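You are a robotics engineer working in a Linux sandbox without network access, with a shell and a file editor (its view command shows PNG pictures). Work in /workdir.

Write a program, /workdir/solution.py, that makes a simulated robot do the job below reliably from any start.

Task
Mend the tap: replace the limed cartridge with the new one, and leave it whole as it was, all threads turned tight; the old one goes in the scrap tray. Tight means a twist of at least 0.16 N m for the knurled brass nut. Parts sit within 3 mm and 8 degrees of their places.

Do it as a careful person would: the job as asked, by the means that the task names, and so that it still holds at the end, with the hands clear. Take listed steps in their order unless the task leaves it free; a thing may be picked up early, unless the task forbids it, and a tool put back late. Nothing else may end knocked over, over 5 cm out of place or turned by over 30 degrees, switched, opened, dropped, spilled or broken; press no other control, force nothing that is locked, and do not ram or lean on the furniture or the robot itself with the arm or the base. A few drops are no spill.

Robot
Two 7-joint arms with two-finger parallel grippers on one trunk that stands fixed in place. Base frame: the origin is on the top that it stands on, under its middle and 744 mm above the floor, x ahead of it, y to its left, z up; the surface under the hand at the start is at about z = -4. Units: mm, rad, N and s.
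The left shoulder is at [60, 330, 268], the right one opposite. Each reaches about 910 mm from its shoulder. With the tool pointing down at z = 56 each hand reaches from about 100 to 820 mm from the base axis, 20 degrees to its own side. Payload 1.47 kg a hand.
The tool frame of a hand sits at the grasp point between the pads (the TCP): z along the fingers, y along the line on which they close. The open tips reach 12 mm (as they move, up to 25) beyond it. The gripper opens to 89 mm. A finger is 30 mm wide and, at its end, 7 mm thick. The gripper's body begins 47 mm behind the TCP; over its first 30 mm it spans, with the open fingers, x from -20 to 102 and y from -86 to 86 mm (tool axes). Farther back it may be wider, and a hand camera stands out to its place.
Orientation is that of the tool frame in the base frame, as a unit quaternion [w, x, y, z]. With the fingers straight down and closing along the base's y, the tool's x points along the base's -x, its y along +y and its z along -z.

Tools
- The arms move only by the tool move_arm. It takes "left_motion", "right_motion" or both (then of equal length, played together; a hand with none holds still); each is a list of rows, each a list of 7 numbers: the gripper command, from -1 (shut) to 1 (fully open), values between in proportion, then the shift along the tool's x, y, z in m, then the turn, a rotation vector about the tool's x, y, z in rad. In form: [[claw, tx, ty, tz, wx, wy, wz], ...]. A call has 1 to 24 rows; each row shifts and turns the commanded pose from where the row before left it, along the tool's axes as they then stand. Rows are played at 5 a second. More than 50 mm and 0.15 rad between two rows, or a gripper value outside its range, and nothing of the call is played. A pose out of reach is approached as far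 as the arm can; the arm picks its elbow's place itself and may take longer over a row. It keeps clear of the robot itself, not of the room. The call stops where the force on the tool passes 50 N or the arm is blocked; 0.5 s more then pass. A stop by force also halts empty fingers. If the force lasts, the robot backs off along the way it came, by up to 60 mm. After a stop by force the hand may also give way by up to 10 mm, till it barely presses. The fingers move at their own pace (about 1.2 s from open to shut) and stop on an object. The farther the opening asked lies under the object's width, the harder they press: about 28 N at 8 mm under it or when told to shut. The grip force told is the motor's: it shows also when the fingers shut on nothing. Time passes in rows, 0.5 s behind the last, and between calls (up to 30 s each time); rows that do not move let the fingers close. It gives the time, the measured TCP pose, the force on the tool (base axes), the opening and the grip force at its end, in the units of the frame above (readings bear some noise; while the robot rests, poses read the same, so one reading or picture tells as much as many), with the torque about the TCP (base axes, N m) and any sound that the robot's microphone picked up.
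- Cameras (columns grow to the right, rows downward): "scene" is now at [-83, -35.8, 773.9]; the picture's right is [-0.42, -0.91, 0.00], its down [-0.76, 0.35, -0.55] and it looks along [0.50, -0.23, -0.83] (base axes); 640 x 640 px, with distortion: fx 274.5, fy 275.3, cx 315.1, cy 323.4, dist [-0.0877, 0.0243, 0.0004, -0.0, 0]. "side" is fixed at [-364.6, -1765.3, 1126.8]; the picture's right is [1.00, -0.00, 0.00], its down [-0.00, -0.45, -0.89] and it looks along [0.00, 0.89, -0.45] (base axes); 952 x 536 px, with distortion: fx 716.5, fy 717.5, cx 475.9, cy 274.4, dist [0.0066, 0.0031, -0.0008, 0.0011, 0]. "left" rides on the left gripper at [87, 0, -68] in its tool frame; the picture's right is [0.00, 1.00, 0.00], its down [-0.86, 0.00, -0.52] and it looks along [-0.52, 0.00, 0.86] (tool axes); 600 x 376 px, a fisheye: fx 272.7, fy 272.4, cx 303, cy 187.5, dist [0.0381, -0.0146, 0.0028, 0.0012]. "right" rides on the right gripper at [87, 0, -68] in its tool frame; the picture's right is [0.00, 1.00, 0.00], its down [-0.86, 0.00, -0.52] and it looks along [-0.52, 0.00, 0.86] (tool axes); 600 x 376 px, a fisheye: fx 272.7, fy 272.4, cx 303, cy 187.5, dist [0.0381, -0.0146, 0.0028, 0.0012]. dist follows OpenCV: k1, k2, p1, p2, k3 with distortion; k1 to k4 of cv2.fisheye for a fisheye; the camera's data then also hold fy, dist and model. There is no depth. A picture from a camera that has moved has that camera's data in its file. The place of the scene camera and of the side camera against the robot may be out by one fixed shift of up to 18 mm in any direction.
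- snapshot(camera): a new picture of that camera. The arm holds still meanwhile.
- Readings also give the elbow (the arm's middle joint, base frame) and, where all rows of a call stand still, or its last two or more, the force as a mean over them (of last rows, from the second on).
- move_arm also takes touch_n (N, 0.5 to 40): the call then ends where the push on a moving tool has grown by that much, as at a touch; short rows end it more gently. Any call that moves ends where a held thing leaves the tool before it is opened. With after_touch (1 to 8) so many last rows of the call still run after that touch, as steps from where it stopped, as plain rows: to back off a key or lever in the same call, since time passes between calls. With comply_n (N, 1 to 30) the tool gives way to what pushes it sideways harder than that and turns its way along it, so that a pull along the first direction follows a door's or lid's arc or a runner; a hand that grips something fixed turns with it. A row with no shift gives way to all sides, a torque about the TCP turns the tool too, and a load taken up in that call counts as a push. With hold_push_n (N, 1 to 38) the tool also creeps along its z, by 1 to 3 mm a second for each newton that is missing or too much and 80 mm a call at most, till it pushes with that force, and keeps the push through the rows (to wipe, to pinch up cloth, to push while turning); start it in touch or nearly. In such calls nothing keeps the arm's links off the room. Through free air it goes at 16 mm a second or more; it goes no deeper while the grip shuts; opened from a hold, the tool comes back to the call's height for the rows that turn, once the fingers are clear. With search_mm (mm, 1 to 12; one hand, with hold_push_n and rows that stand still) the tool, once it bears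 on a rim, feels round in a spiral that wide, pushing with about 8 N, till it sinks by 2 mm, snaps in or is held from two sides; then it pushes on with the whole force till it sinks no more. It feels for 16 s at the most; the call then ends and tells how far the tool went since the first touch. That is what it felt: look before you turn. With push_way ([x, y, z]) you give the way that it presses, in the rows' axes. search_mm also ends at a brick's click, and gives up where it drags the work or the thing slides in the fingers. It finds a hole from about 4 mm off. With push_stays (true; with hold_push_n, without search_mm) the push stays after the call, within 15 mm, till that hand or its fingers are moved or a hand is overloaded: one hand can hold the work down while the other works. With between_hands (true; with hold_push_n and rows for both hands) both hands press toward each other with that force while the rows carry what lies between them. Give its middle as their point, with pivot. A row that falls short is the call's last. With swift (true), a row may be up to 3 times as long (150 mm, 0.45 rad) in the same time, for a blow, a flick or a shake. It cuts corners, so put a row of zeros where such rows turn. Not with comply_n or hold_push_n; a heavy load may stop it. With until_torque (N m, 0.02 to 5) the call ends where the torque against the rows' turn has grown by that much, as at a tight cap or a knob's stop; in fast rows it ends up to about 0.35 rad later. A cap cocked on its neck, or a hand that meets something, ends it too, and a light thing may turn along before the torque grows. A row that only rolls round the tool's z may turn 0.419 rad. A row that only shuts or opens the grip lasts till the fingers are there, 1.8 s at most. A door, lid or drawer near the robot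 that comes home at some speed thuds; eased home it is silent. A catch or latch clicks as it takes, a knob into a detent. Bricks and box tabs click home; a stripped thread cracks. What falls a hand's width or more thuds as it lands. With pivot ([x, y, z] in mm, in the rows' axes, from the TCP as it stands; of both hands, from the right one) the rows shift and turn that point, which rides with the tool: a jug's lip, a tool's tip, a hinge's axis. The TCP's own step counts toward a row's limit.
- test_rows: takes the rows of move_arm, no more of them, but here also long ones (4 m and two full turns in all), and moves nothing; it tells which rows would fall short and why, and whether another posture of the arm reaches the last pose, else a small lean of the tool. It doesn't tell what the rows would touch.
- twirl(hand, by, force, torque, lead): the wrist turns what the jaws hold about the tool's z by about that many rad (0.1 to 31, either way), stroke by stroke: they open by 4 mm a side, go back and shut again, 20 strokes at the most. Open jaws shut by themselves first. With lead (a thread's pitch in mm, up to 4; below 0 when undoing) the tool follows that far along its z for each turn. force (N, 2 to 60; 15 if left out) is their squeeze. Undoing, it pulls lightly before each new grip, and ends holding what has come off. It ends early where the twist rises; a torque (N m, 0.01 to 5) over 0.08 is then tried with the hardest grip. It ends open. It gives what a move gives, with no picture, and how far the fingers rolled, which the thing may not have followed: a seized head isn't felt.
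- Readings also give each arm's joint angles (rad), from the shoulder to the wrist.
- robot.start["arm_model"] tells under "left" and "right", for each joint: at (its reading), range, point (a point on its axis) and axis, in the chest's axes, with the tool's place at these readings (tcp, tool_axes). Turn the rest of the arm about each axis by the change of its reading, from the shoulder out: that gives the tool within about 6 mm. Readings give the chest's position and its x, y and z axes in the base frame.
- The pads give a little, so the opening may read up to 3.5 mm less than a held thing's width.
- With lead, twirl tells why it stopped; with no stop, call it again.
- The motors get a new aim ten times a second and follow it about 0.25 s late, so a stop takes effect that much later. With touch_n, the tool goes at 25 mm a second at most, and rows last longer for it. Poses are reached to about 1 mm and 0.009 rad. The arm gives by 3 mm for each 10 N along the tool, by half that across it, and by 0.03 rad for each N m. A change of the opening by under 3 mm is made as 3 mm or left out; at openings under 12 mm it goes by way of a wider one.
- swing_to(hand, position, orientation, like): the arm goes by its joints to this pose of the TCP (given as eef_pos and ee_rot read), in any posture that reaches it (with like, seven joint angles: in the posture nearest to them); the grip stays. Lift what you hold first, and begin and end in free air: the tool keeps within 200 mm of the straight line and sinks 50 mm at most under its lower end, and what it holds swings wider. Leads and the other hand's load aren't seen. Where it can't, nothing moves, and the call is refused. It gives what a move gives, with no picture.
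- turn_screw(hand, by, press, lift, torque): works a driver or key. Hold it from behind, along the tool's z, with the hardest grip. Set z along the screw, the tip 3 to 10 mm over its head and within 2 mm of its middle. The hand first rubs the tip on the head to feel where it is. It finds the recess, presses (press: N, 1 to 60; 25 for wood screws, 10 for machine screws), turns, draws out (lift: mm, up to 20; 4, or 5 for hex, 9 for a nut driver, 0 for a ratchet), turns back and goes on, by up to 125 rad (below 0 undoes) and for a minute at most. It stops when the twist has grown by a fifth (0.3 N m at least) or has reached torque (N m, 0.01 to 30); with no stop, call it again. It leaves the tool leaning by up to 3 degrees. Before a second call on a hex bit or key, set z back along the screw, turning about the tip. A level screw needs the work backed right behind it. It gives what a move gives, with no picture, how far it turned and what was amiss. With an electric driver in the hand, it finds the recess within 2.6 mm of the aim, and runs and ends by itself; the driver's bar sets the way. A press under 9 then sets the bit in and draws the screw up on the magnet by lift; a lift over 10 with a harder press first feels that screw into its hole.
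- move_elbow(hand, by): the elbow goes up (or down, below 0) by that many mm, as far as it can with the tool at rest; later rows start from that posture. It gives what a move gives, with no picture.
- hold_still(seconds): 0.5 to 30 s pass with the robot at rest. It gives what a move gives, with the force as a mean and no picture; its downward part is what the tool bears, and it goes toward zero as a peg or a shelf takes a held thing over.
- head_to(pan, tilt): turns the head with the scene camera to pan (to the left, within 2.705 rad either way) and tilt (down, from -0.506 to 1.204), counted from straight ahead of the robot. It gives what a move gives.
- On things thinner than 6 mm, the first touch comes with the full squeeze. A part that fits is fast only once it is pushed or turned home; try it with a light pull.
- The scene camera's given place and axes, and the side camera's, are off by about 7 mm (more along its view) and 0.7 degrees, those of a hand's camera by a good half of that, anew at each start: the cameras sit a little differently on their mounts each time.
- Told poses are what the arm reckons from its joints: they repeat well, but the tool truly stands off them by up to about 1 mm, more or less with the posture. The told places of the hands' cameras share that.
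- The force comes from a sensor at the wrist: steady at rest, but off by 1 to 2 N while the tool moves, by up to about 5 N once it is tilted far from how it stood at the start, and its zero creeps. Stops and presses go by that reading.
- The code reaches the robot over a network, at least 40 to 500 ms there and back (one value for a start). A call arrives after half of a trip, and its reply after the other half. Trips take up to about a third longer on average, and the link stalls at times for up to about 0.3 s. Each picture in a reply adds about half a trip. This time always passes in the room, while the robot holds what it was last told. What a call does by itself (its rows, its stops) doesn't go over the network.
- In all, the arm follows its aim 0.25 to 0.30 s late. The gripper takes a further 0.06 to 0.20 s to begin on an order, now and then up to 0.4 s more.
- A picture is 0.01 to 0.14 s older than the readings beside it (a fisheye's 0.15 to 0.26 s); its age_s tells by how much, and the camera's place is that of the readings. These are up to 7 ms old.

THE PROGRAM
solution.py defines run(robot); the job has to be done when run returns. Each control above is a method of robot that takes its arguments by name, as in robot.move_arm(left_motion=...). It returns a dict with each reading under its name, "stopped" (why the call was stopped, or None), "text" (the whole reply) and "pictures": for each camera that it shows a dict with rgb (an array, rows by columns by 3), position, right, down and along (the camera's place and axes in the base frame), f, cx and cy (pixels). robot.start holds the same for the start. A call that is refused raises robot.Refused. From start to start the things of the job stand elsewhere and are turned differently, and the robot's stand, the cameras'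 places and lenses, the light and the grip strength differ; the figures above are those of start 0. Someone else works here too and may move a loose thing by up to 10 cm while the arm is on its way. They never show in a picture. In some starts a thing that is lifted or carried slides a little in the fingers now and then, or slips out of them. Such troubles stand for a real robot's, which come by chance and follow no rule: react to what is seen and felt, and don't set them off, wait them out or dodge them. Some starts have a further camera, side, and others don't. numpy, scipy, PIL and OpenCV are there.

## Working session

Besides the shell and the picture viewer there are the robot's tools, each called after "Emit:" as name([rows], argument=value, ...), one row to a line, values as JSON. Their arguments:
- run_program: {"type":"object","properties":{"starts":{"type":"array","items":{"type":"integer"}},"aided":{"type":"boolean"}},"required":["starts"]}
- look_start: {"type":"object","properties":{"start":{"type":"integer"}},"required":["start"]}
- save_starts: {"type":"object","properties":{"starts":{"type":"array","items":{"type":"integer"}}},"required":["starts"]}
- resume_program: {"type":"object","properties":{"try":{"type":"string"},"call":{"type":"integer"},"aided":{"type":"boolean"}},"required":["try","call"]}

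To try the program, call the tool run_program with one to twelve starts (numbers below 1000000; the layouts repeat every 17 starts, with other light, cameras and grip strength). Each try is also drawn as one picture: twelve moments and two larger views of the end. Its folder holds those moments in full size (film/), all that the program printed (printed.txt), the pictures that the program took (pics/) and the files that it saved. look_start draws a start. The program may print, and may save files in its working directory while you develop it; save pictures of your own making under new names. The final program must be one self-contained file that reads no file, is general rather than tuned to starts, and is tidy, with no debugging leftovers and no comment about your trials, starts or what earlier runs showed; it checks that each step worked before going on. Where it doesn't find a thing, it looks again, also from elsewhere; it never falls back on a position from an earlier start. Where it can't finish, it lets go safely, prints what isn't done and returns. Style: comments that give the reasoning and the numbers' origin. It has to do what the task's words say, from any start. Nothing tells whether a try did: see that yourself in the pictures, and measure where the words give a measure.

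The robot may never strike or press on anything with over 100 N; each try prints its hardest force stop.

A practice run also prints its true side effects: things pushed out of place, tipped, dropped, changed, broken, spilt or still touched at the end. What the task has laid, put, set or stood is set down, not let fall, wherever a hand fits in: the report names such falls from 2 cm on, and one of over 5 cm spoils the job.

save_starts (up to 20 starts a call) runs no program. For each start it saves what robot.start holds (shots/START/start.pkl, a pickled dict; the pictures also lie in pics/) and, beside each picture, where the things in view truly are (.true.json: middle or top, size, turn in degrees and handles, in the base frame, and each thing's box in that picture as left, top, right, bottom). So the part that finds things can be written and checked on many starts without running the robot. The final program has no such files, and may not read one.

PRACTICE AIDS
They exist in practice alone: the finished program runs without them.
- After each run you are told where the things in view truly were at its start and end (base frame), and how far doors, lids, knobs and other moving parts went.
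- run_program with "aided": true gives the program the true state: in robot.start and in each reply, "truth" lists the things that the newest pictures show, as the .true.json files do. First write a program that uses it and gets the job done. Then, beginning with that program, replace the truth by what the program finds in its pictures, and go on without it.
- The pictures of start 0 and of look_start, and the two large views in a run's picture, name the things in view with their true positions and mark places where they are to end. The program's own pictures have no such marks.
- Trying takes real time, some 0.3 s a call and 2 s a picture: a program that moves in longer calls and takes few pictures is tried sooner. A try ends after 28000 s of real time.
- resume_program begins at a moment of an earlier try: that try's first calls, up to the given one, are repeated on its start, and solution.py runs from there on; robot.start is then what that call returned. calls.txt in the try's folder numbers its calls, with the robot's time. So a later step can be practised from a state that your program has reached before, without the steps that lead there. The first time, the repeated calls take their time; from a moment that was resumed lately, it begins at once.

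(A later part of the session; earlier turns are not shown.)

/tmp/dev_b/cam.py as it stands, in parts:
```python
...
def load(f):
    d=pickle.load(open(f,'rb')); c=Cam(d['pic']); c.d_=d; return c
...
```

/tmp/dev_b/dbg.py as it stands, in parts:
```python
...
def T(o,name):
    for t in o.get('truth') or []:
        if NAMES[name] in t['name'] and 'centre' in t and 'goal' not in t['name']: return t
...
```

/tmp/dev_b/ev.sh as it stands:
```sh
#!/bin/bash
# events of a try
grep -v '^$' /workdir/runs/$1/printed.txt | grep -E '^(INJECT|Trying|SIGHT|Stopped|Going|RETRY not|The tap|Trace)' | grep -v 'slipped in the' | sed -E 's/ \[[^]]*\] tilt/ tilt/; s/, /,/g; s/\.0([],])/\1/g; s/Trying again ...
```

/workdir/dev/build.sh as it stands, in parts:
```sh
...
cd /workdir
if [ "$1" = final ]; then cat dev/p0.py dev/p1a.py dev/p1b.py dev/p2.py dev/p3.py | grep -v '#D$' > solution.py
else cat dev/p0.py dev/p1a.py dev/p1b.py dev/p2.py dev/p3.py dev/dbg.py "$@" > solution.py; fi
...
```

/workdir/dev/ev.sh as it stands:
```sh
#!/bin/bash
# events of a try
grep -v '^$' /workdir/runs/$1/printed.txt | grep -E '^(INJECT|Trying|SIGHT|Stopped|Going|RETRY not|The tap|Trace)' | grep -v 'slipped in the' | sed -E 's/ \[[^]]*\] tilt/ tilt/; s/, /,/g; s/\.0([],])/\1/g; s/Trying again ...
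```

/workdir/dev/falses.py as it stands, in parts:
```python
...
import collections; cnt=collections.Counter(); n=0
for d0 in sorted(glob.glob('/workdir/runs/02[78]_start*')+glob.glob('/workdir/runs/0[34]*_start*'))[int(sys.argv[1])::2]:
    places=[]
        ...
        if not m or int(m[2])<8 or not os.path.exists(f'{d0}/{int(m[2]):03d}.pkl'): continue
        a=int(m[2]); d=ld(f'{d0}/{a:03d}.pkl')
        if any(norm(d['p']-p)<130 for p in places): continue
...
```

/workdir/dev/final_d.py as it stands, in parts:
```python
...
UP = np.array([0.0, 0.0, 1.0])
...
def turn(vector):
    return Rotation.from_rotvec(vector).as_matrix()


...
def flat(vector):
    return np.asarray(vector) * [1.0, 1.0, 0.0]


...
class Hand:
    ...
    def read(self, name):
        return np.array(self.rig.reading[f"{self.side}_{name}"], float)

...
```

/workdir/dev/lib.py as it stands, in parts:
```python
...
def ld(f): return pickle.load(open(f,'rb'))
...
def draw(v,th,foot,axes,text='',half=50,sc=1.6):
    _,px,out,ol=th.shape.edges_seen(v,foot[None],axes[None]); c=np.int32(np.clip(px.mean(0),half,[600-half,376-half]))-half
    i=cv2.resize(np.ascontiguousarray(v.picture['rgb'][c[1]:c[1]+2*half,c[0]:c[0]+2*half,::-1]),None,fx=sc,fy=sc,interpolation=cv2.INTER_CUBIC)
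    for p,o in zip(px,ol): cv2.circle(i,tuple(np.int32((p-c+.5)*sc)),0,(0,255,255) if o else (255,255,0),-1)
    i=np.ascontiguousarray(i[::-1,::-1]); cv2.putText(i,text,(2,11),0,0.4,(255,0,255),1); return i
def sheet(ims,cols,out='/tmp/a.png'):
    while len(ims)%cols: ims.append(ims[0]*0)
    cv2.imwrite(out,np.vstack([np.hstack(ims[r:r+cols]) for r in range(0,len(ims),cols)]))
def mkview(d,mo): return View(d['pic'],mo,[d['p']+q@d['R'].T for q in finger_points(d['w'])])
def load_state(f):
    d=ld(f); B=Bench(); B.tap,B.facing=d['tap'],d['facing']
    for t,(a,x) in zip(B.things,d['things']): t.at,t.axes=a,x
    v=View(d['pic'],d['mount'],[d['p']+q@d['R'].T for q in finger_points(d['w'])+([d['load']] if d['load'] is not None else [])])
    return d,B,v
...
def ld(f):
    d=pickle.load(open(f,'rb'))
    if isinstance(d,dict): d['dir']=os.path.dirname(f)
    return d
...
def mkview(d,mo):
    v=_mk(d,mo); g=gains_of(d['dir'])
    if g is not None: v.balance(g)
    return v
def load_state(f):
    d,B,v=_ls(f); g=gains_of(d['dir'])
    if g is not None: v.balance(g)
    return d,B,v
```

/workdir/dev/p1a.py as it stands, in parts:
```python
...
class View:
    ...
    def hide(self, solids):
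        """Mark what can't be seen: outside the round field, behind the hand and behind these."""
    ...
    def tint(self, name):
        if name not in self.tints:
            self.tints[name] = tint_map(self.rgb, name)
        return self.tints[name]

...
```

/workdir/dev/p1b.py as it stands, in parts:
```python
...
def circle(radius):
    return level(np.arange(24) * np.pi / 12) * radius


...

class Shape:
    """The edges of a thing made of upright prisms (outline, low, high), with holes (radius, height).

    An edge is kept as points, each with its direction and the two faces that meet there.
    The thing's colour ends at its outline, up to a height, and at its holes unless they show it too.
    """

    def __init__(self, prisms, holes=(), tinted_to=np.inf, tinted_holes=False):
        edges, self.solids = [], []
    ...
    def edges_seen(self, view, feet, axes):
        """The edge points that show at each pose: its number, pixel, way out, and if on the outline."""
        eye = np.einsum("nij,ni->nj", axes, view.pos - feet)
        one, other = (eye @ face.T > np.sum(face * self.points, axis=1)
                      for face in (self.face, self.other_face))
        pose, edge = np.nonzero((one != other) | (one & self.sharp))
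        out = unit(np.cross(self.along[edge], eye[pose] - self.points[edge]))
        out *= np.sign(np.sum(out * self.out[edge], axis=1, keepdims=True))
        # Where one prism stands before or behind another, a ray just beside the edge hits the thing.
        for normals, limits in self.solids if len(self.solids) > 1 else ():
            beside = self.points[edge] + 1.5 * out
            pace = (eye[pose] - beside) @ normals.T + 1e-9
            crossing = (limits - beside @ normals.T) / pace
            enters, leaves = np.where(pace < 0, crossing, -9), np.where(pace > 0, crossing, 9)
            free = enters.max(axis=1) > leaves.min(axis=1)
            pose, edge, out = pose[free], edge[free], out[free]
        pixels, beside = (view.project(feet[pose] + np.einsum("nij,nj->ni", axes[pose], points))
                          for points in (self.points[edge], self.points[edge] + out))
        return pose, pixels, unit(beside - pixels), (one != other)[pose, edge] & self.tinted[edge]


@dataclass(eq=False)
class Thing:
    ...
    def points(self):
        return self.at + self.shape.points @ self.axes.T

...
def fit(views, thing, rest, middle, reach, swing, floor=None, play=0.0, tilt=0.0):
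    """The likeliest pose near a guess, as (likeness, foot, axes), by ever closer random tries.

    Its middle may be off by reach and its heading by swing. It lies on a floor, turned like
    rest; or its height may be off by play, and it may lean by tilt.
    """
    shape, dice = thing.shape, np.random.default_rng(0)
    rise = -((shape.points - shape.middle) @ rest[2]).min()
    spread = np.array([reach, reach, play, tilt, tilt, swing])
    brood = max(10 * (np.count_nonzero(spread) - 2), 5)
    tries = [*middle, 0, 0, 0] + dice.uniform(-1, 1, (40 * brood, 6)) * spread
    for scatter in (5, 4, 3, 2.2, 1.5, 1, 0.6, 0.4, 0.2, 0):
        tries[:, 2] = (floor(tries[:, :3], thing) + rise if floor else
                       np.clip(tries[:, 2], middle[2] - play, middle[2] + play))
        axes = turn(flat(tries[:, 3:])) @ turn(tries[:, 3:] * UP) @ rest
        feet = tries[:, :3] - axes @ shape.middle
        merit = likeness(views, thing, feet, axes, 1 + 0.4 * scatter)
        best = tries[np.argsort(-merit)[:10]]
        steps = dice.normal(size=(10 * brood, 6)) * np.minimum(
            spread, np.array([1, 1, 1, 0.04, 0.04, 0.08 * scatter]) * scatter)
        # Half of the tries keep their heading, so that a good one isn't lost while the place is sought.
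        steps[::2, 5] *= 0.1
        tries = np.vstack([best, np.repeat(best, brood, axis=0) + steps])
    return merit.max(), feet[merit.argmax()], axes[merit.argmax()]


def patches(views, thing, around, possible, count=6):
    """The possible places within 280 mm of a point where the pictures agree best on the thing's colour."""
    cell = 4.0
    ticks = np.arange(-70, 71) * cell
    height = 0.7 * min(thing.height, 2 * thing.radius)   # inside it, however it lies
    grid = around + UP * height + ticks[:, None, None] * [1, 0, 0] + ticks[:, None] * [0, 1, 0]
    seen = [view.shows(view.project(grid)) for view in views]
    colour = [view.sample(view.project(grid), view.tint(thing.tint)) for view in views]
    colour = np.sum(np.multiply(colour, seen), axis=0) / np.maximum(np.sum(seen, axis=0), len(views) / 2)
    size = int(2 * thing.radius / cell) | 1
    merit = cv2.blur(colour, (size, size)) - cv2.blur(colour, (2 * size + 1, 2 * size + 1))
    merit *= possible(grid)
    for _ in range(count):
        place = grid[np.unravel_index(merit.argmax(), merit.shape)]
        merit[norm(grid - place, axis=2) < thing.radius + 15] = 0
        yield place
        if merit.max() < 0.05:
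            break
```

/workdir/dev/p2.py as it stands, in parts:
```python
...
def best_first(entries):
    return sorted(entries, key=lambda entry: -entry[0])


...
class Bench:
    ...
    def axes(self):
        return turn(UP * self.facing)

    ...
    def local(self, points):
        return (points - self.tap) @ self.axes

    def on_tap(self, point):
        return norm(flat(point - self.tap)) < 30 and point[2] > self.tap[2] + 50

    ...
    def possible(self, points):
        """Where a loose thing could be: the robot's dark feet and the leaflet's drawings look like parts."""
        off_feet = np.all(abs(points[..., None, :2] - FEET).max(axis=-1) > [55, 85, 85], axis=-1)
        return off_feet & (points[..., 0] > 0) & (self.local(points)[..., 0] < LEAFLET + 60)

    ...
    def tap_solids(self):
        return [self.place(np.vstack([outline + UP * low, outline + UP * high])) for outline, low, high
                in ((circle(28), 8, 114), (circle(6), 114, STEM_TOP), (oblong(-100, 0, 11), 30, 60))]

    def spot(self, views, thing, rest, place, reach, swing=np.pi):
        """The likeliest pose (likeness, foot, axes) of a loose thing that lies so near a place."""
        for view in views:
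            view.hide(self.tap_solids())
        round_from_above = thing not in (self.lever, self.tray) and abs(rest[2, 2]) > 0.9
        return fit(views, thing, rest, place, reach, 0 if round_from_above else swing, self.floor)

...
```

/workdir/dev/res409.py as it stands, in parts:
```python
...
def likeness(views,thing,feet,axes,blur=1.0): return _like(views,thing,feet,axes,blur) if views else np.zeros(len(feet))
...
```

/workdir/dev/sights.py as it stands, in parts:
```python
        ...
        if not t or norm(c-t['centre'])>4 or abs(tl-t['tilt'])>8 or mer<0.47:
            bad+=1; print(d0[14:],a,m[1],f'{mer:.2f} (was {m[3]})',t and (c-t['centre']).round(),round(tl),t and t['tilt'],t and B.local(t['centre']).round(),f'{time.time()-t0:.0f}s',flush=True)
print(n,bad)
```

Emit:
run_program(starts=[51,52,53,54,55,56,57,58,59,60], aided=true)

```text
start 51: the program ran to its end; ended at 916 s after 525 calls; force stops 0; side effects: none; picture: runs/046_start51/film.png
truly, at the start (base frame, mm): new cartridge middle [382.0, -273.0, 46.0], turned 80.0 degrees; chrome tap cover middle [266.0, -102.0, 99.0], turned -76.0 degrees; black tap lever middle [237.0, -110.0, 139.0], turned -76.0 degrees; limed cartridge middle [266.0, -102.0, 106.0], turned -76.0 degrees; scrap tray top [258.0, -275.0, 10.0], turned -76.0 degrees; tap leaflet middle [528.0, -71.0, 127.0], turned -78.0 degrees; basin tap body middle [241.0, -108.0, 48.0], turned -76.0 degrees; tap work board middle [275.0, -100.0, 7.0], turned -76.0 degrees; red t-shirt middle [378.0, -714.0, 26.0], its own corners (two of the hem, then the upper outer ends) [[302.0, -738.0, -4.0], [370.0, -712.0, -4.0], [449.0, -797.0, -5.0], [305.0, -653.0, -5.0]], the middle of its top edge [464.0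, -715.0, -1.0], 21% lying open; scrap tray middle [258.0, -275.0, 19.0], turned -76.0 degrees
truly, at the end (base frame, mm): new cartridge middle [266.0, -102.0, 106.0], turned 83.0 degrees; chrome tap cover middle [266.0, -102.0, 99.0], turned 127.0 degrees; black tap lever middle [237.0, -109.0, 139.0], turned -76.0 degrees; limed cartridge middle [256.0, -273.0, 50.0], turned 139.0 degrees; scrap tray top [258.0, -274.0, 10.0], turned -76.0 degrees; scrap tray middle [258.0, -274.0, 19.0], turned -76.0 degrees; basin tap body middle [242.0, -108.0, 48.0], turned -76.0 degrees; tap work board middle [275.0, -100.0, 7.0], turned -76.0 degrees; tap leaflet middle [528.0, -71.0, 127.0], turned -78.0 degrees; facial steamer plug middle [349.0, 796.0, 209.0], turned -76.0 degrees; steamer tank lid middle [142.0, 795.0, 209.0], turned to -0.0 degrees (shut 0.0, open 115.0); facial steamer cord middle [290.0, 779.0, 114.0]
truly, parts that move: steamer tank lid turns from 0 (shut) to 115 (open) degrees: -0 at the start, -0 to -0 on the way, -0 at the end

start 52: the program ran to its end; ended at 1095 s after 578 calls; force stops 0; side effects: none; picture: runs/046_start52/film.png
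truly, at the start (base frame, mm): new cartridge middle [391.0, -274.0, 45.0], turned -57.0 degrees; chrome tap cover middle [249.0, -154.0, 98.0], turned -80.0 degrees; black tap lever middle [220.0, -159.0, 138.0], turned -80.0 degrees; scrap tray top [283.0, -296.0, 10.0], turned -89.0 degrees; scrap tray middle [283.0, -296.0, 19.0], turned -89.0 degrees; basin tap body middle [225.0, -158.0, 48.0], turned -80.0 degrees; tap leaflet middle [542.0, -179.0, 127.0], turned -74.0 degrees; tap work board middle [259.0, -152.0, 7.0], turned -80.0 degrees
truly, at the end (base frame, mm): new cartridge middle [249.0, -154.0, 105.0], turned 36.0 degrees; chrome tap cover middle [249.0, -154.0, 98.0], turned -60.0 degrees; black tap lever middle [220.0, -159.0, 138.0], turned -80.0 degrees; limed cartridge middle [289.0, -293.0, 49.0], turned 105.0 degrees; scrap tray top [283.0, -296.0, 10.0], turned -89.0 degrees; scrap tray middle [283.0, -296.0, 19.0], turned -89.0 degrees; basin tap body middle [225.0, -158.0, 48.0], turned -79.0 degrees; tap work board middle [259.0, -152.0, 7.0], turned -80.0 degrees; tap leaflet middle [542.0, -179.0, 127.0], turned -74.0 degrees; facial steamer plug middle [392.0, 737.0, 209.0], turned -80.0 degrees; steamer tank lid middle [186.0, 749.0, 209.0], turned to -0.0 degrees (shut 0.0, open 115.0); facial steamer cord middle [331.0, 723.0, 114.0]; water jug middle [-8.0, 632.0, 167.0], turned -60.0 degrees
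truly, parts that move: steamer tank lid turns from 0 (shut) to 115 (open) degrees: -0 at the start, -0 to -0 on the way, -0 at the end

start 53: the program ran to its end; ended at 1673 s after 791 calls; force stops 0; side effects: none; picture: runs/046_start53/film.png
truly, at the start (base frame, mm): new cartridge middle [388.0, -277.0, 41.0], turned -34.0 degrees; chrome tap cover middle [281.0, -133.0, 94.0], turned -78.0 degrees; black tap lever middle [252.0, -139.0, 135.0], turned -78.0 degrees; scrap tray top [265.0, -304.0, 6.0], turned -78.0 degrees; tap leaflet middle [525.0, 27.0, 123.0], turned -78.0 degrees; basin tap body middle [256.0, -138.0, 44.0], turned -78.0 degrees; tap work board middle [290.0, -131.0, 3.0], turned -78.0 degrees; scrap tray middle [265.0, -304.0, 15.0], turned -78.0 degrees; red t-shirt middle [366.0, -749.0, 22.0], its own corners (two of the hem, then the upper outer ends) [[290.0, -770.0, -8.0], [359.0, -746.0, -8.0], [435.0, -835.0, -9.0], [297.0, -685.0, -9.0]], the middle of its top edge [453.0, -754.0, -5.0], 21% lying open
truly, at the end (base frame, mm): new cartridge middle [281.0, -133.0, 102.0], turned -104.0 degrees; chrome tap cover middle [281.0, -133.0, 94.0], turned -158.0 degrees; black tap lever middle [252.0, -139.0, 135.0], turned -78.0 degrees; limed cartridge middle [272.0, -310.0, 21.0], turned 95.0 degrees; scrap tray top [264.0, -316.0, 6.0], turned -79.0 degrees; scrap tray middle [264.0, -316.0, 15.0], turned -79.0 degrees; basin tap body middle [257.0, -138.0, 44.0], turned -78.0 degrees; tap work board middle [291.0, -131.0, 3.0], turned -78.0 degrees; facial steamer plug middle [403.0, 761.0, 205.0], turned -78.0 degrees; facial steamer middle [214.0, 773.0, 219.0], turned -78.0 degrees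; facial steamer cord middle [343.0, 746.0, 110.0]; water jug middle [6.0, 648.0, 163.0], turned -58.0 degrees
truly, parts that move: steamer tank lid turns from 0 (shut) to 115 (open) degrees: -0 at the start, -0 to -0 on the way, -0 at the end

start 54: the program ran to its end; ended at 1738 s after 770 calls; force stops 0; side effects: none; picture: runs/046_start54/film.png
truly, at the start (base frame, mm): new cartridge middle [398.0, -255.0, 43.0], turned 171.0 degrees; chrome tap cover middle [311.0, -176.0, 96.0], turned -100.0 degrees; black tap lever middle [282.0, -171.0, 136.0], turned -100.0 degrees; scrap tray top [233.0, -330.0, 8.0], turned -100.0 degrees; basin tap body middle [286.0, -172.0, 46.0], turned -100.0 degrees; scrap tray middle [233.0, -330.0, 16.0], turned -100.0 degrees; tap work board middle [321.0, -178.0, 5.0], turned -100.0 degrees; tap leaflet middle [590.0, -174.0, 124.0], turned -97.0 degrees
truly, at the end (base frame, mm): new cartridge middle [311.0, -177.0, 103.0], turned -62.0 degrees; knurled brass nut middle [311.0, -177.0, 95.0], turned 167.0 degrees; chrome tap cover middle [486.0, -44.0, 24.0], turned -55.0 degrees; black tap lever middle [341.0, -24.0, 13.0], turned -125.0 degrees; limed cartridge middle [235.0, -327.0, 47.0], turned 164.0 degrees; scrap tray top [233.0, -330.0, 8.0], turned -100.0 degrees; scrap tray middle [233.0, -330.0, 16.0], turned -100.0 degrees; basin tap body middle [287.0, -172.0, 46.0], turned -100.0 degrees; water jug middle [347.0, 650.0, 164.0], turned -80.0 degrees; tap work board middle [321.0, -178.0, 5.0], turned -100.0 degrees; tap leaflet middle [591.0, -174.0, 124.0], turned -97.0 degrees; steamer tank lid middle [569.0, 692.0, 206.0], turned to -0.0 degrees (shut 0.0, open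 115.0); steamer switch middle [512.0, 710.0, 122.0], turned to -0.0 degrees (shut 0.0, open 16.0); facial steamer middle [587.0, 689.0, 221.0], turned -100.0 degrees
truly, parts that move: steamer tank lid turns from 0 (shut) to 115 (open) degrees: -0 at the start, -0 to -0 on the way, -0 at the end; steamer switch turns from 0 (shut) to 16 (open) degrees: -0 at the start, -0 to -0 on the way, -0 at the end

start 55: the program ran to its end; ended at 2292 s after 872 calls; force stops 0; side effects: none; picture: runs/046_start55/film.png
truly, at the start (base frame, mm): new cartridge middle [384.0, 1.0, 44.0], turned -158.0 degrees; chrome tap cover middle [296.0, -18.0, 97.0], turned -80.0 degrees; black tap lever middle [267.0, -23.0, 137.0], turned -80.0 degrees; scrap tray top [288.0, -159.0, 9.0], turned 2.0 degrees; tap leaflet middle [574.0, 65.0, 126.0], turned -82.0 degrees; basin tap body middle [271.0, -22.0, 47.0], turned -80.0 degrees; tap work board middle [306.0, -16.0, 6.0], turned -80.0 degrees; scrap tray middle [288.0, -159.0, 18.0], turned 2.0 degrees
truly, at the end (base frame, mm): new cartridge middle [296.0, -17.0, 104.0], turned 62.0 degrees; chrome tap cover middle [296.0, -18.0, 97.0], turned -9.0 degrees; black tap lever middle [267.0, -23.0, 137.0], turned -80.0 degrees; limed cartridge middle [302.0, -166.0, 48.0], turned 140.0 degrees; scrap tray top [288.0, -159.0, 9.0], turned 2.0 degrees; scrap tray middle [288.0, -159.0, 18.0], turned 2.0 degrees; basin tap body middle [271.0, -22.0, 47.0], turned -80.0 degrees; tap work board middle [306.0, -16.0, 6.0], turned -80.0 degrees; tap leaflet middle [574.0, 65.0, 126.0], turned -82.0 degrees

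start 56: the program ran to its end; ended at 763 s after 445 calls; force stops 0; side effects: none; picture: runs/046_start56/film.png
truly, at the start (base frame, mm): new cartridge middle [402.0, -18.0, 51.0], turned -74.0 degrees; chrome tap cover middle [249.0, -1.0, 104.0], turned -58.0 degrees; black tap lever middle [224.0, -16.0, 144.0], turned -58.0 degrees; scrap tray top [294.0, -167.0, 16.0], turned -58.0 degrees; scrap tray middle [294.0, -167.0, 24.0], turned -58.0 degrees; tap leaflet middle [515.0, 124.0, 132.0], turned -61.0 degrees; basin tap body middle [228.0, -14.0, 54.0], turned -58.0 degrees; tap work board middle [258.0, 5.0, 13.0], turned -58.0 degrees
truly, at the end (base frame, mm): new cartridge middle [249.0, 0.0, 111.0], turned -122.0 degrees; chrome tap cover middle [249.0, 0.0, 104.0], turned -49.0 degrees; black tap lever middle [224.0, -16.0, 144.0], turned -58.0 degrees; limed cartridge middle [301.0, -162.0, 55.0], turned 134.0 degrees; scrap tray top [295.0, -167.0, 16.0], turned -58.0 degrees; scrap tray middle [295.0, -167.0, 24.0], turned -58.0 degrees; basin tap body middle [228.0, -14.0, 54.0], turned -58.0 degrees; tap work board middle [258.0, 5.0, 13.0], turned -58.0 degrees; tap leaflet middle [515.0, 124.0, 132.0], turned -61.0 degrees

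start 57: the program ran to its end; ended at 1592 s after 811 calls; force stops 0; side effects: none; picture: runs/046_start57/film.png
truly, at the start (base frame, mm): new cartridge middle [418.0, 70.0, 51.0], turned -25.0 degrees; chrome tap cover middle [367.0, 163.0, 104.0], turned -149.0 degrees; black tap lever middle [352.0, 188.0, 144.0], turned -149.0 degrees; scrap tray top [198.0, 79.0, 16.0], turned -177.0 degrees; tap leaflet middle [538.0, -74.0, 133.0], turned -144.0 degrees; basin tap body middle [354.0, 184.0, 54.0], turned -149.0 degrees; tap work board middle [372.0, 154.0, 13.0], turned -149.0 degrees; scrap tray middle [198.0, 79.0, 25.0], turned -177.0 degrees
truly, at the end (base frame, mm): new cartridge middle [367.0, 163.0, 111.0], turned -70.0 degrees; chrome tap cover middle [367.0, 163.0, 104.0], turned -174.0 degrees; black tap lever middle [351.0, 188.0, 144.0], turned -148.0 degrees; limed cartridge middle [201.0, 75.0, 31.0], turned 122.0 degrees; scrap tray top [198.0, 79.0, 16.0], turned -177.0 degrees; scrap tray middle [198.0, 79.0, 25.0], turned -177.0 degrees; basin tap body middle [354.0, 184.0, 54.0], turned -149.0 degrees; tap work board middle [372.0, 154.0, 13.0], turned -149.0 degrees; tap leaflet middle [538.0, -74.0, 133.0], turned -144.0 degrees

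start 58: the program ran to its end; ended at 1083 s after 510 calls; force stops 0; side effects: tp limed was dropped, not set down; picture: runs/046_start58/film.png
truly, at the start (base frame, mm): new cartridge middle [627.0, 165.0, 45.0], turned 12.0 degrees; chrome tap cover middle [532.0, 24.0, 98.0], turned 3.0 degrees; black tap lever middle [534.0, -5.0, 139.0], turned 3.0 degrees; scrap tray top [699.0, -18.0, 10.0], turned 3.0 degrees; basin tap body middle [533.0, -1.0, 48.0], turned 3.0 degrees; tap leaflet middle [594.0, 323.0, 127.0], turned 5.0 degrees; tap work board middle [532.0, 34.0, 7.0], turned 3.0 degrees
truly, at the end (base frame, mm): new cartridge middle [532.0, 24.0, 106.0], turned -1.0 degrees; chrome tap cover middle [532.0, 24.0, 98.0], turned 31.0 degrees; black tap lever middle [533.0, -5.0, 139.0], turned 2.0 degrees; limed cartridge middle [694.0, -17.0, 25.0], turned -118.0 degrees; scrap tray top [703.0, -19.0, 10.0], turned 1.0 degrees; basin tap body middle [533.0, -1.0, 48.0], turned 3.0 degrees; scrap tray middle [703.0, -19.0, 19.0], turned 1.0 degrees; tap work board middle [532.0, 34.0, 7.0], turned 3.0 degrees; tap leaflet middle [594.0, 323.0, 127.0], turned 5.0 degrees

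start 59: the program ran to its end; ended at 560 s after 297 calls; force stops 0; side effects: none; picture: runs/046_start59/film.png
truly, at the start (base frame, mm): new cartridge middle [390.0, -303.0, 42.0], turned -137.0 degrees; chrome tap cover middle [268.0, -191.0, 95.0], turned -91.0 degrees; black tap lever middle [239.0, -191.0, 135.0], turned -91.0 degrees; scrap tray top [216.0, -355.0, 7.0], turned -91.0 degrees; tap leaflet middle [572.0, -84.0, 124.0], turned -92.0 degrees; basin tap body middle [244.0, -191.0, 45.0], turned -91.0 degrees; tap work board middle [278.0, -191.0, 4.0], turned -91.0 degrees
truly, at the end (base frame, mm): new cartridge middle [390.0, -303.0, 42.0], turned -137.0 degrees; knurled brass nut middle [268.0, -192.0, 94.0], turned -91.0 degrees; chrome tap cover middle [394.0, -28.0, 25.0], turned 103.0 degrees; black tap lever middle [282.0, -53.0, 12.0], turned -87.0 degrees; limed cartridge middle [268.0, -192.0, 102.0], turned -91.0 degrees; scrap tray top [216.0, -355.0, 7.0], turned -91.0 degrees; scrap tray middle [216.0, -355.0, 15.0], turned -91.0 degrees; basin tap body middle [243.0, -191.0, 45.0], turned -91.0 degrees; water jug middle [172.0, 630.0, 163.0], turned -71.0 degrees; steamer tank lid middle [384.0, 707.0, 206.0], turned to -0.0 degrees (shut 0.0, open 115.0); tap work board middle [278.0, -191.0, 4.0], turned -91.0 degrees; facial steamer middle [403.0, 707.0, 220.0], turned -91.0 degrees; facial steamer cord middle [522.0, 652.0, 111.0]; tap leaflet middle [572.0, -84.0, 124.0], turned -92.0 degrees
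truly, parts that move: steamer tank lid turns from 0 (shut) to 115 (open) degrees: -0 at the start, -0 to -0 on the way, -0 at the end; steamer switch turns from 0 (shut) to 16 (open) degrees: -0 at the start, -0 to -0 on the way, -0 at the end

start 60: the program ran to its end; ended at 2597 s after 1191 calls; force stops 0; side effects: tp limed was dropped, not set down; picture: runs/046_start60/film.png
truly, at the start (base frame, mm): new cartridge middle [425.0, 31.0, 47.0], turned -111.0 degrees; chrome tap cover middle [425.0, 193.0, 100.0], turned -147.0 degrees; black tap lever middle [409.0, 217.0, 140.0], turned -147.0 degrees; scrap tray top [288.0, 171.0, 11.0], turned 114.0 degrees; tap leaflet middle [534.0, -89.0, 128.0], turned -149.0 degrees; basin tap body middle [411.0, 213.0, 49.0], turned -147.0 degrees; tap work board middle [430.0, 184.0, 8.0], turned -147.0 degrees; scrap tray middle [288.0, 171.0, 20.0], turned 114.0 degrees
truly, at the end (base frame, mm): new cartridge middle [425.0, 193.0, 107.0], turned 19.0 degrees; chrome tap cover middle [425.0, 193.0, 100.0], turned 139.0 degrees; black tap lever middle [409.0, 218.0, 140.0], turned -147.0 degrees; limed cartridge middle [292.0, 224.0, 38.0], turned 90.0 degrees; scrap tray top [288.0, 175.0, 11.0], turned 116.0 degrees; basin tap body middle [411.0, 213.0, 49.0], turned -147.0 degrees; scrap tray middle [288.0, 175.0, 20.0], turned 116.0 degrees; tap work board middle [430.0, 184.0, 8.0], turned -147.0 degrees; tap leaflet middle [534.0, -89.0, 128.0], turned -149.0 degrees
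```

```bash
cd /workdir; for s in 51 52 53 54 55 56 57 58 59 60; do echo "$s: inj $(grep -c '^INJECT' runs/046_start$s/printed.txt) slips $(grep -c 'slipped in the' runs/046_start$s/printed.txt)"; done; for s in 54 59; do echo == $s; dev/ev.sh 046_start$s | sed -E 's/pic [0-9]+ //' | uniq | tail -22 | head -12; done; echo == 60;  dev/ev.sh 046_start60 | grep -A24 'INJECT limed' | sed -E 's/pic [0-9]+ //'; echo == 55; dev/ev.sh 046_start55 | sed -E 's/pic [0-9]+ //' | head -50
```

```text
51: inj 4 slips 4
52: inj 5 slips 5
53: inj 5 slips 5
54: inj 4 slips 5
55: inj 4 slips 4
56: inj 2 slips 2
57: inj 4 slips 10
58: inj 5 slips 5
59: inj 1 slips 1
60: inj 6 slips 8
== 54
  s cover 0.40 tilt 0 err [-175.4,-132.5,65.6] truetilt 145
the cover is nowhere to be seen.
  s cover 0.36 tilt 0 err [-174.8,-132.8,67.5] truetilt 145
  s cover 0.34 tilt 0 err [-175.2,-132.6,67.1] truetilt 145
  s cover 0.39 tilt 0 err [-175.3,-132.8,67.4] truetilt 145
the cover is nowhere to be seen.
  s cover 0.37 tilt 0 err [-174.8,-132.6,68] truetilt 145
  s cover 0.35 tilt 0 err [-174.9,-133.4,66.7] truetilt 145
  s cover 0.39 tilt 0 err [-175.3,-133.3,69.3] truetilt 145
the cover is nowhere to be seen.
  s cover 0.35 tilt 0 err [-174.9,-132.8,67] truetilt 145
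  s cover 0.35 tilt 0 err [-175.1,-132.5,66.9] truetilt 145
== 59
  s cover 0.28 tilt 90 err [89.4,-167.9,-7] truetilt 180
the cover is nowhere to be seen.
  s cover 0.24 tilt 90 err [-94.8,-126.8,13] truetilt 180
  s cover 0.31 tilt 90 err [30.7,-50.9,-7] truetilt 180
  s cover 0.25 tilt 90 err [-90,-483.2,-7] truetilt 180
the cover is nowhere to be seen.
  s cover 0.25 tilt 90 err [-84.8,-129.8,13] truetilt 180
  s cover 0.26 tilt 26 err [-111.8,-154.3,149.5] truetilt 180
  s cover 0.34 tilt 90 err [94.2,-50.5,-7] truetilt 180
the cover is nowhere to be seen.
  s cover 0.24 tilt 90 err [-85.9,-128.2,13] truetilt 180
  s cover 0.26 tilt 90 err [34.1,-57,-7] truetilt 180
== 60
INJECT limed [-44,-113,152]
  s limed 0.61 tilt 71 err [0.2,-0.1,-0.8] truetilt 70
the hand met something on its way.
  s limed 0.57 tilt 71 err [-0.3,-0.1,-1.3] truetilt 69
the hand met something on its way.
  s limed 0.58 tilt 73 err [-0.3,-0.1,-1.7] truetilt 69
the hand can't get at the limed.
  s limed 0.58 tilt 72 err [0.4,-0.3,-0.1] truetilt 69
the hand met something on its way.
  s limed 0.58 tilt 73 err [-0.5,-0.1,-1.7] truetilt 69
the hand can't get at the limed.
  s limed 0.57 tilt 72 err [-0.2,-0.3,-1.5] truetilt 69
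the hand can't get at the limed.
  s limed 0.58 tilt 71 err [-0.2,-0,-1.1] truetilt 69
the hand can't get at the limed.
  s limed 0.58 tilt 73 err [-0.4,-0.2,-2] truetilt 69
the hand can't get at the limed.
  s limed 0.57 tilt 72 err [-0.8,-0.1,-2] truetilt 69
Going on although the hand can't get at the limed.
INJECT new [0,-0,164]
  s new 0.66 tilt 80 err [0.8,0.8,-1.6] truetilt 77
  s new 0.74 tilt 0 err [0.1,0.4,0.1] truetilt 0
INJECT ring [0,-0,196]
  s ring 0.66 tilt 0 err [-0.2,0,-1.2] truetilt 1
the nut is not where it was.
== 55
INJECT ring [79,-160,84]
  s ring 0.85 tilt 0 err [0.5,-0.2,0.1] truetilt 0
INJECT limed [-4,-26,152]
  s limed 0.48 tilt 136 err [28,226.3,-84] truetilt 33
  s limed 0.48 tilt 39 err [-0.7,-1.7,1.3] truetilt 33
the limed does not come off the tap.
  s limed 0.42 tilt 124 err [132.4,-236.7,-94.2] truetilt 33
  s limed 0.48 tilt 136 err [15.5,-12.2,-23] truetilt 33
  s limed 0.44 tilt 126 err [133.5,-239.2,-99.5] truetilt 33
the hand can't get at the limed.
  s limed 0.40 tilt 90 err [-107.7,-46.8,-109.9] truetilt 33
  s limed 0.48 tilt 135 err [15.8,-12.1,-23.7] truetilt 33
  s limed 0.42 tilt 127 err [133.9,-241.9,-103.6] truetilt 33
  s limed 0.52 tilt 46 err [0.8,-0.4,0.8] truetilt 33
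  s limed 0.41 tilt 32 err [-0.5,0,1.5] truetilt 33
the limed is nowhere to be seen.
  s limed 0.43 tilt 133 err [133.2,-251.6,-109.5] truetilt 33
  s limed 0.38 tilt 90 err [-108.1,-44.5,-109.9] truetilt 33
  s limed 0.46 tilt 90 err [136.3,-260.8,-97.9] truetilt 33
  s limed 0.40 tilt 57 err [33.1,-28.1,-24] truetilt 33
  s limed 0.51 tilt 48 err [-0.2,1,0.3] truetilt 33
  s limed 0.39 tilt 34 err [0.6,-0.4,2] truetilt 33
the limed is nowhere to be seen.
  s limed 0.48 tilt 135 err [28.2,227.3,-84] truetilt 33
  s limed 0.49 tilt 114 err [3.9,-22.6,-18.7] truetilt 33
the hand met something on its way.
  s limed 0.43 tilt 126 err [133,-241.3,-98.6] truetilt 36
  s limed 0.42 tilt 54 err [33.7,-13.3,-35.1] truetilt 36
  s limed 0.47 tilt 133 err [18.5,-18.1,-26] truetilt 36
  s limed 0.41 tilt 37 err [0.4,0.7,2.7] truetilt 36
  s limed 0.48 tilt 25 err [3.5,-12,8] truetilt 36
  s limed 0.43 tilt 36 err [0.2,0.5,2.2] truetilt 36
the limed does not come off the tap.
  s limed 0.43 tilt 135 err [29.5,225.7,-83] truetilt 36
  s limed 0.47 tilt 127 err [7.1,-17.2,-17.4] truetilt 36
  s limed 0.71 tilt 0 err [0.4,-0.3,0.8] truetilt 0
  s limed 0.71 tilt 0 err [0.3,-0.1,0.8] truetilt 0
INJECT new [23,1,173]
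  s new 0.86 tilt 90 err [-0,0.6,0.1] truetilt 90
  s new 0.82 tilt 90 err [0.3,0.3,0.1] truetilt 90
  s new 0.75 tilt 0 err [-0.1,-0,0.8] truetilt 0
the cover is not where it was.
  s cover 0.71 tilt 0 err [0.4,-0.8,0.6] truetilt 0
INJECT lever [8,70,211]
  s lever 0.49 tilt 13 err [0.3,0.4,0.5] truetilt 14 dyaw 0.3
  s lever 0.76 tilt 13 err [0.3,-0.1,0.5] truetilt 13 dyaw -0.5
The tap is mended and whole,and the limed is in the scrap tray.
```

```bash
cd /workdir; cat > /tmp/v.py <<'E'
exec(open('/workdir/dev/lib.py').read())
K={'limed cartridge':'limed','new cartridge':'new','scrap tray':'tray'}
def sets(run,name):
    d0=f'/workdir/runs/{run}'
    return [int(m[1]) for l in open(d0+'/printed.txt') if (m:=re.match(f'SIGHT {name}.* pic (\\d+)',l)) and int(m[1])>7]
def get(run,a,name):
    d0=f'/workdir/runs/{run}'; S=[load_state(f'{d0}/{i:03d}.pkl') for i in range(a-3,a+1)]; d,B,_=S[-1]
    B.bare=[mkview(ld(f'{d0}/{i:03d}.pkl'),d['mount']) for i in range(2,7)]
    t=next((T(s[0],name) for s in S if T(s[0],name)),None)
    return d,B,[s[2] for s in S],getattr(B,K.get(name,name)),t
def truepose(B,V,th,t):
    for v in V: v.hide([] if B.on_tap(np.array(t['centre'])) else B.tap_solids())
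    A=np.array([turn(UP*a)@turn([np.radians(t['tilt']),0,0]) for a in np.arange(0,6.28,.05)]); F=np.array(t['centre'])-A@[0,0,th.height/2]
    m=likeness(V,th,F,A); i=m.argmax(); return fit(V,th,A[i],F[i]+A[i]@th.shape.middle,1.5,.05,play=1.5,tilt=.02)
def show(V,th,foot,ax,half=55,sc=1.4):
    a=[];b=[]
    for v in V:
        a.append(draw(v,th,foot,ax,'%.2f'%likeness([v],th,foot[None],ax[None])[0],half,sc)); p=v.picture; v.picture=dict(p,rgb=np.uint8(np.dstack([v.tint(th.tint)*(.5+.5*v.field)]*3)*255)); b.append(draw(v,th,foot,ax,'',half,sc)); v.picture=p
    return a+b
E
cat > /tmp/a.py <<'E'
exec(open('/tmp/v.py').read())
ims=[]
for run in ('046_start59','046_start54'):
    L=sets(run,'cover')
    for a in L[-27:][:2]:
        d,B,V,th,t=get(run,a,'cover'); m,foot,ax=truepose(B,V,th,t); print(run,a,round(m,2),B.local(foot).round(),likeness(B.bare,th,foot[None],ax[None]),[round(norm(flat(p-t['centre']))) for p in patches(V,th,flat(d['p'])+UP*B.tap[2],B.possible)])
        ims+=show(V,th,foot,ax)
sheet(ims,8)
E
python /tmp/a.py
```

```text
046_start59 12 0.52 [124. 166.  44.] [0.07] [340, 389, 150, 94, 182, 248]
046_start59 16 0.47 [123. 165.  45.] [0.08] [340, 130, 373, 150, 403, 162]
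046_start54 73 0.45 [162. 162.  38.] [0.13] [69, 440, 215, 234, 392, 403]
046_start54 77 0.44 [162. 161.  38.] [0.12] [426, 73, 173, 194, 390, 468]
```

View /tmp/a.png

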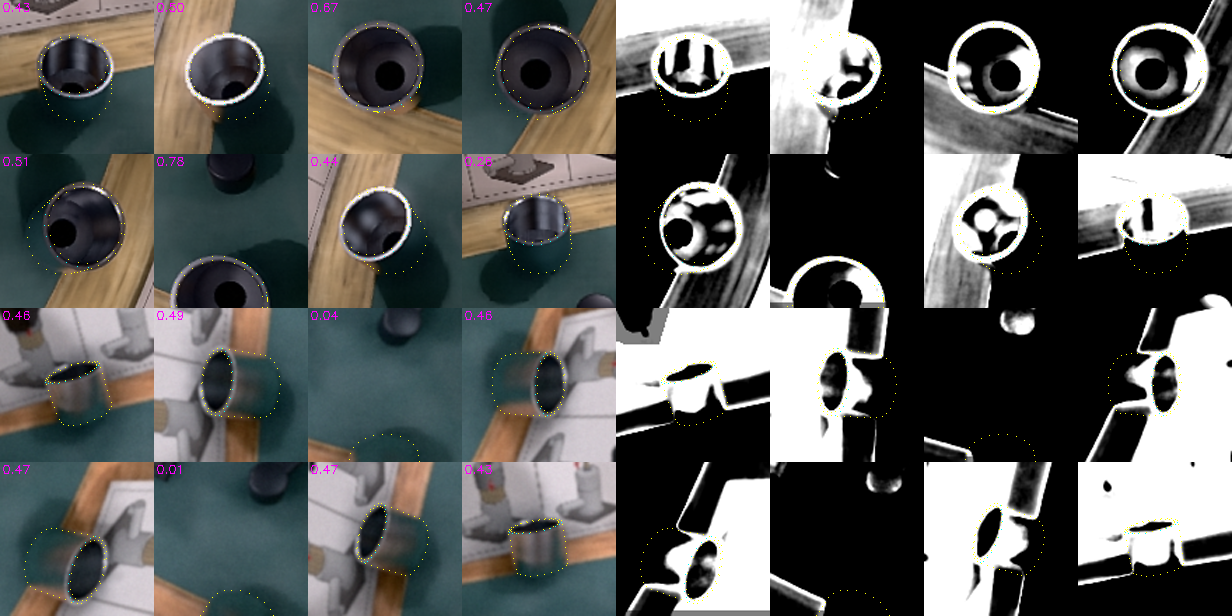

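```bash
cd /workdir; cat > /tmp/a.py <<'E'
exec(open('/tmp/v.py').read())
C=[]
for d0 in sorted(glob.glob('runs/02[5-9]_*')+glob.glob('runs/0[34]*')):
    run=d0[5:]; last=[]
    for a in sets(run,'cover'):
        if not os.path.exists(f'{d0}/{a:03d}.pkl'): continue
        t=next((q for i in range(a-3,a+1) if (q:=T(ld(f'{d0}/{i:03d}.pkl'),'cover'))),None)
        if not t or any(norm(np.subtract(t['centre'],c))<5 for c in last): continue
        try: d,B,V,th,t=get(run,a,'cover')
        except Exception: continue
        if norm(flat(d['p']-t['centre']))>260: continue
        last.append(t['centre']); m,foot,ax=truepose(B,V,th,t); C.append((run,a,foot,ax)); print(run,a,t['tilt'],B.local(t['centre']).round(),round(m,2),end=' | ' if len(C)%2 else '\n')
pickle.dump(C,open('/tmp/C.pkl','wb'))
E
python /tmp/a.py
```

```text
026_start25 24 0 [-26. 207.  21.] 0.7 | 027_start1 11 33 [  7.  12. 119.] 0.68
027_start1 15 0 [ 36. 244.  21.] 0.72 | 027_start1 71 0 [ 36. 255.  21.] 0.72
027_start12 12 0 [ 58. 211.  22.] 0.7 | 027_start12 59 0 [ 1. -1. 93.] 0.58
027_start9 86 0 [-0.  0. 92.] 0.54 | 028_start10 24 90 [109. 209.  28.] 0.53
028_start10 29 90 [ 61. 220.  27.] 0.54 | 028_start12 11 90 [ 97. 236.  28.] 0.62
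028_start12 16 0 [ 55. 233.  22.] 0.74 | 028_start16 15 0 [ 63. 220.  21.] 0.72
028_start16 65 158 [154. 233.  17.] 0.44 | 028_start3 39 90 [ 13. 148.  26.] 0.52
028_start3 43 90 [-92. 173.  26.] 0.49 | 028_start3 48 0 [-83. 180.  21.] 0.68
028_start7 19 45 [  7.  20. 128.] 0.64 | 028_start7 24 0 [ 59. 240.  22.] 0.71
031_start36 11 10 [39. 68. 27.] 0.7 | 031_start36 16 0 [ 56. 233.  22.] 0.72
031_start40 31 90 [-110.   91.   27.] 0.49 | 031_start40 54 0 [ 58. 241.  21.] 0.74
031_start47 15 42 [  9.  16. 126.] 0.72 | 031_start47 20 0 [  81. -239.   22.] 0.73
031_start48 11 180 [-42. 109.  22.] 0.53 | 031_start48 20 90 [ 60. 243.  28.] 0.46
031_start48 25 0 [-82. 141.  22.] 0.66 | 031_start48 81 0 [-80. 180.  22.] 0.67
033_start123 30 0 [ 60. 241.  22.] 0.69 | 037_start109 23 0 [ 70. 211.  22.] 0.7
037_start29 25 0 [ 60. 241.  22.] 0.7 | 041_start213 24 0 [  86. -177.   22.] 0.71
046_start51 15 0 [ 13. 240.  21.] 0.74 | 046_start51 20 0 [ 60. 241.  21.] 0.74
046_start52 30 0 [ 64. 242.  22.] 0.69 | 046_start52 60 0 [ 82. 170.  22.] 0.69
046_start53 99 0 [-33.  86.  22.] 0.65 | 046_start53 104 0 [-80. 180.  22.] 0.69
046_start54 73 145 [149. 161.  20.] 0.45 | 046_start55 156 0 [ -13. -255.   21.] 0.63
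046_start58 52 0 [ 0.  0. 94.] 0.55 | 046_start59 12 180 [123. 165.  21.] 0.52
046_start60 123 78 [-21.  72.  30.] 0.62 | 046_start60 137 180 [-11. 145.  22.] 0.51
046_start60 142 90 [-38. 163.  27.] 0.54 | 
```

```bash
cd /workdir; cat > /tmp/w.py <<'E'
exec(open('/tmp/v.py').read())
import sys
C=pickle.load(open('/tmp/C.pkl','rb'))
src=open('dev/p1b.py').read(); src=src[src.index('class Shape'):src.index('@dataclass')]
src=src.replace("pose, edge = np.nonzero((one != other) | (one & self.sharp))","h=axes[:,2]@self.points.T; pose, edge = np.nonzero(((one != other) | (one & self.sharp)) & (h>=h.min(axis=1,keepdims=True)+getattr(self,'mirror',0)))")
exec(src)
def variant(r,mirror,rim=None,top=42):
    s=Shape([(circle(r),0,top)],[(10,44),(24,0)]); s.mirror=mirror
    if rim:
        k=s.other_face.any(axis=1); s.points[k,:2]*=(1+(rim/r-1)*(s.points[k,2]<top))[:,None]
    return s
E
cat > /tmp/a.py <<'E'
exec(open('/tmp/w.py').read())
VS={'26.5':(26.5,0),'27.5':(27.5,0),'28,40':(28,0,None,40),'rim28':(26.5,0,28),'26.5m':(26.5,18),'rim28m':(26.5,18,28),'28,40m':(28,18,None,40),'28,40m10':(28,10,None,40),'28,40m25':(28,25,None,40)}
R={}
for run,a,foot,ax in C[::1]:
    d,B,V,th,t=get(run,a,'cover'); cls='tap' if B.on_tap(foot) else 'up' if t['tilt']<15 else 'side' if t['tilt']<100 else 'inv'
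    if cls=='up' and len(R.get(('26.5','up'),[]))>7: continue
    for v in V: v.hide([] if cls=='tap' else B.tap_solids())
    for n,p in VS.items():
        th.shape=variant(*p); D=np.random.default_rng(0).normal(size=(60,3))*.6
        R.setdefault((n,cls),[]).append(likeness(V,th,foot+D,np.repeat(ax[None],60,0)).max())
for n in VS: print(f'{n:9}',*[f'| {c} {np.min(R[n,c]):.2f} {np.mean(R[n,c]):.2f}' for c in ('up','side','inv','tap')])
E
python /tmp/a.py
```

```text
26.5      | up 0.68 0.71 | side 0.46 0.54 | inv 0.44 0.49 | tap 0.54 0.62
27.5      | up 0.62 0.65 | side 0.42 0.50 | inv 0.45 0.51 | tap 0.52 0.59
28,40     | up 0.59 0.63 | side 0.40 0.48 | inv 0.45 0.51 | tap 0.49 0.57
rim28     | up 0.63 0.66 | side 0.41 0.49 | inv 0.44 0.51 | tap 0.50 0.60
26.5m     | up 0.78 0.82 | side 0.52 0.59 | inv 0.45 0.53 | tap 0.62 0.67
rim28m    | up 0.74 0.79 | side 0.45 0.53 | inv 0.45 0.57 | tap 0.61 0.66
28,40m    | up 0.70 0.74 | side 0.43 0.51 | inv 0.45 0.57 | tap 0.60 0.64
28,40m10  | up 0.68 0.72 | side 0.42 0.49 | inv 0.45 0.55 | tap 0.57 0.62
28,40m25  | up 0.71 0.76 | side 0.48 0.56 | inv 0.46 0.58 | tap 0.61 0.65
```

```bash
cd /workdir; cat > /tmp/a.py <<'E'
exec(open('/tmp/w.py').read())
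src=open('dev/p1b.py').read(); src=src[src.index('def fit'):src.index('def patches')]
exec(src.replace("(40 * brood, 6)","(max(40, int(reach ** 2 / 25)) * brood, 6)"))
p={'0':(26.5,0),'1':(26.5,20)}[sys.argv[1]]
for run,a,foot0,ax0 in C:
    if ax0[2,2]>.3: continue
    d,B,V,th,t=get(run,a,'cover'); th.shape=variant(*p); t0=time.time()
    for v in B.bare: v.hide(B.tap_solids())
    W=lambda m,f,x:(m-max(likeness(B.bare,th,f[None],x[None])[0]-.2,0))*B.possible(f)
    R=[]
    for dx,dy in product((-120,0,120),repeat=2):
        for r in th.rests:
            m,f,x=B.spot(V,th,r,flat(d['p'])+[dx,dy,0],60); R.append((W(m,f,x),f,x))
    R=best_first(R); A=[]
    for m,f,x in R[:4]:
        m,f,x=fit(V,th,x,f+x@th.shape.middle,5,.2,play=14,tilt=.6); A.append((W(m,f,x),f,x))
    ok=lambda e:norm(e[1]+e[2]@[0,0,22]-t['centre'])
    S=lambda L:'true %.2f false %.2f'%(max([e[0] for e in L if ok(e)<15]+[0]),max([e[0] for e in L if ok(e)>40]+[0]))
    print(run,a,t['tilt'],round(norm(flat(d['p']-t['centre']))),S(R),'askew',S(A),f'{time.time()-t0:.0f}s',flush=True)
E
(timeout 560 python /tmp/a.py 0 > /tmp/s0 2>&1 & timeout 560 python /tmp/a.py 1 > /tmp/s1 2>&1; wait); paste /tmp/s0 <(cut -d' ' -f5- /tmp/s1)
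```

```text
028_start10 24 90 86 true 0.49 false 0.24 askew true 0.54 false 0.00 12s	true 0.57 false 0.30 askew true 0.63 false 0.00 10s
028_start10 29 90 30 true 0.49 false 0.25 askew true 0.55 false 0.29 14s	true 0.61 false 0.23 askew true 0.68 false 0.26 10s
028_start12 11 90 52 true 0.53 false 0.28 askew true 0.56 false 0.30 13s	true 0.65 false 0.30 askew true 0.69 false 0.34 9s
028_start16 65 158 96 true 0.29 false 0.27 askew true 0.44 false 0.31 12s	true 0.33 false 0.28 askew true 0.53 false 0.00 10s
028_start3 39 90 56 true 0.50 false 0.27 askew true 0.53 false 0.00 13s	true 0.63 false 0.30 askew true 0.64 false 0.00 10s
028_start3 43 90 41 true 0.47 false 0.25 askew true 0.50 false 0.00 14s	true 0.52 false 0.26 askew true 0.57 false 0.00 10s
031_start40 31 90 134 true 0.41 false 0.30 askew true 0.43 false 0.30 13s	true 0.58 false 0.39 askew true 0.60 false 0.41 10s
031_start48 11 180 20 true 0.50 false 0.28 askew true 0.53 false 0.29 13s	true 0.54 false 0.24 askew true 0.58 false 0.29 8s
031_start48 20 90 45 true 0.45 false 0.24 askew true 0.46 false 0.00 13s	true 0.55 false 0.30 askew true 0.55 false 0.35 10s
046_start54 73 145 140 true 0.00 false 0.27 askew true 0.00 false 0.31 14s	true 0.00 false 0.31 askew true 0.38 false 0.34 9s
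046_start59 12 180 72 true 0.48 false 0.28 askew true 0.52 false 0.00 10s	true 0.55 false 0.28 askew true 0.58 false 0.00 9s
046_start60 123 78 22 true 0.59 false 0.35 askew true 0.66 false 0.39 7s	true 0.68 false 0.39 askew true 0.71 false 0.43 10s
046_start60 137 180 11 true 0.45 false 0.21 askew true 0.52 false 0.29 8s	true 0.49 false 0.24 askew true 0.60 false 0.28 10s
046_start60 142 90 21 true 0.44 false 0.27 askew true 0.48 false 0.33 7s	true 0.64 false 0.30 askew true 0.64 false 0.49 9s
```

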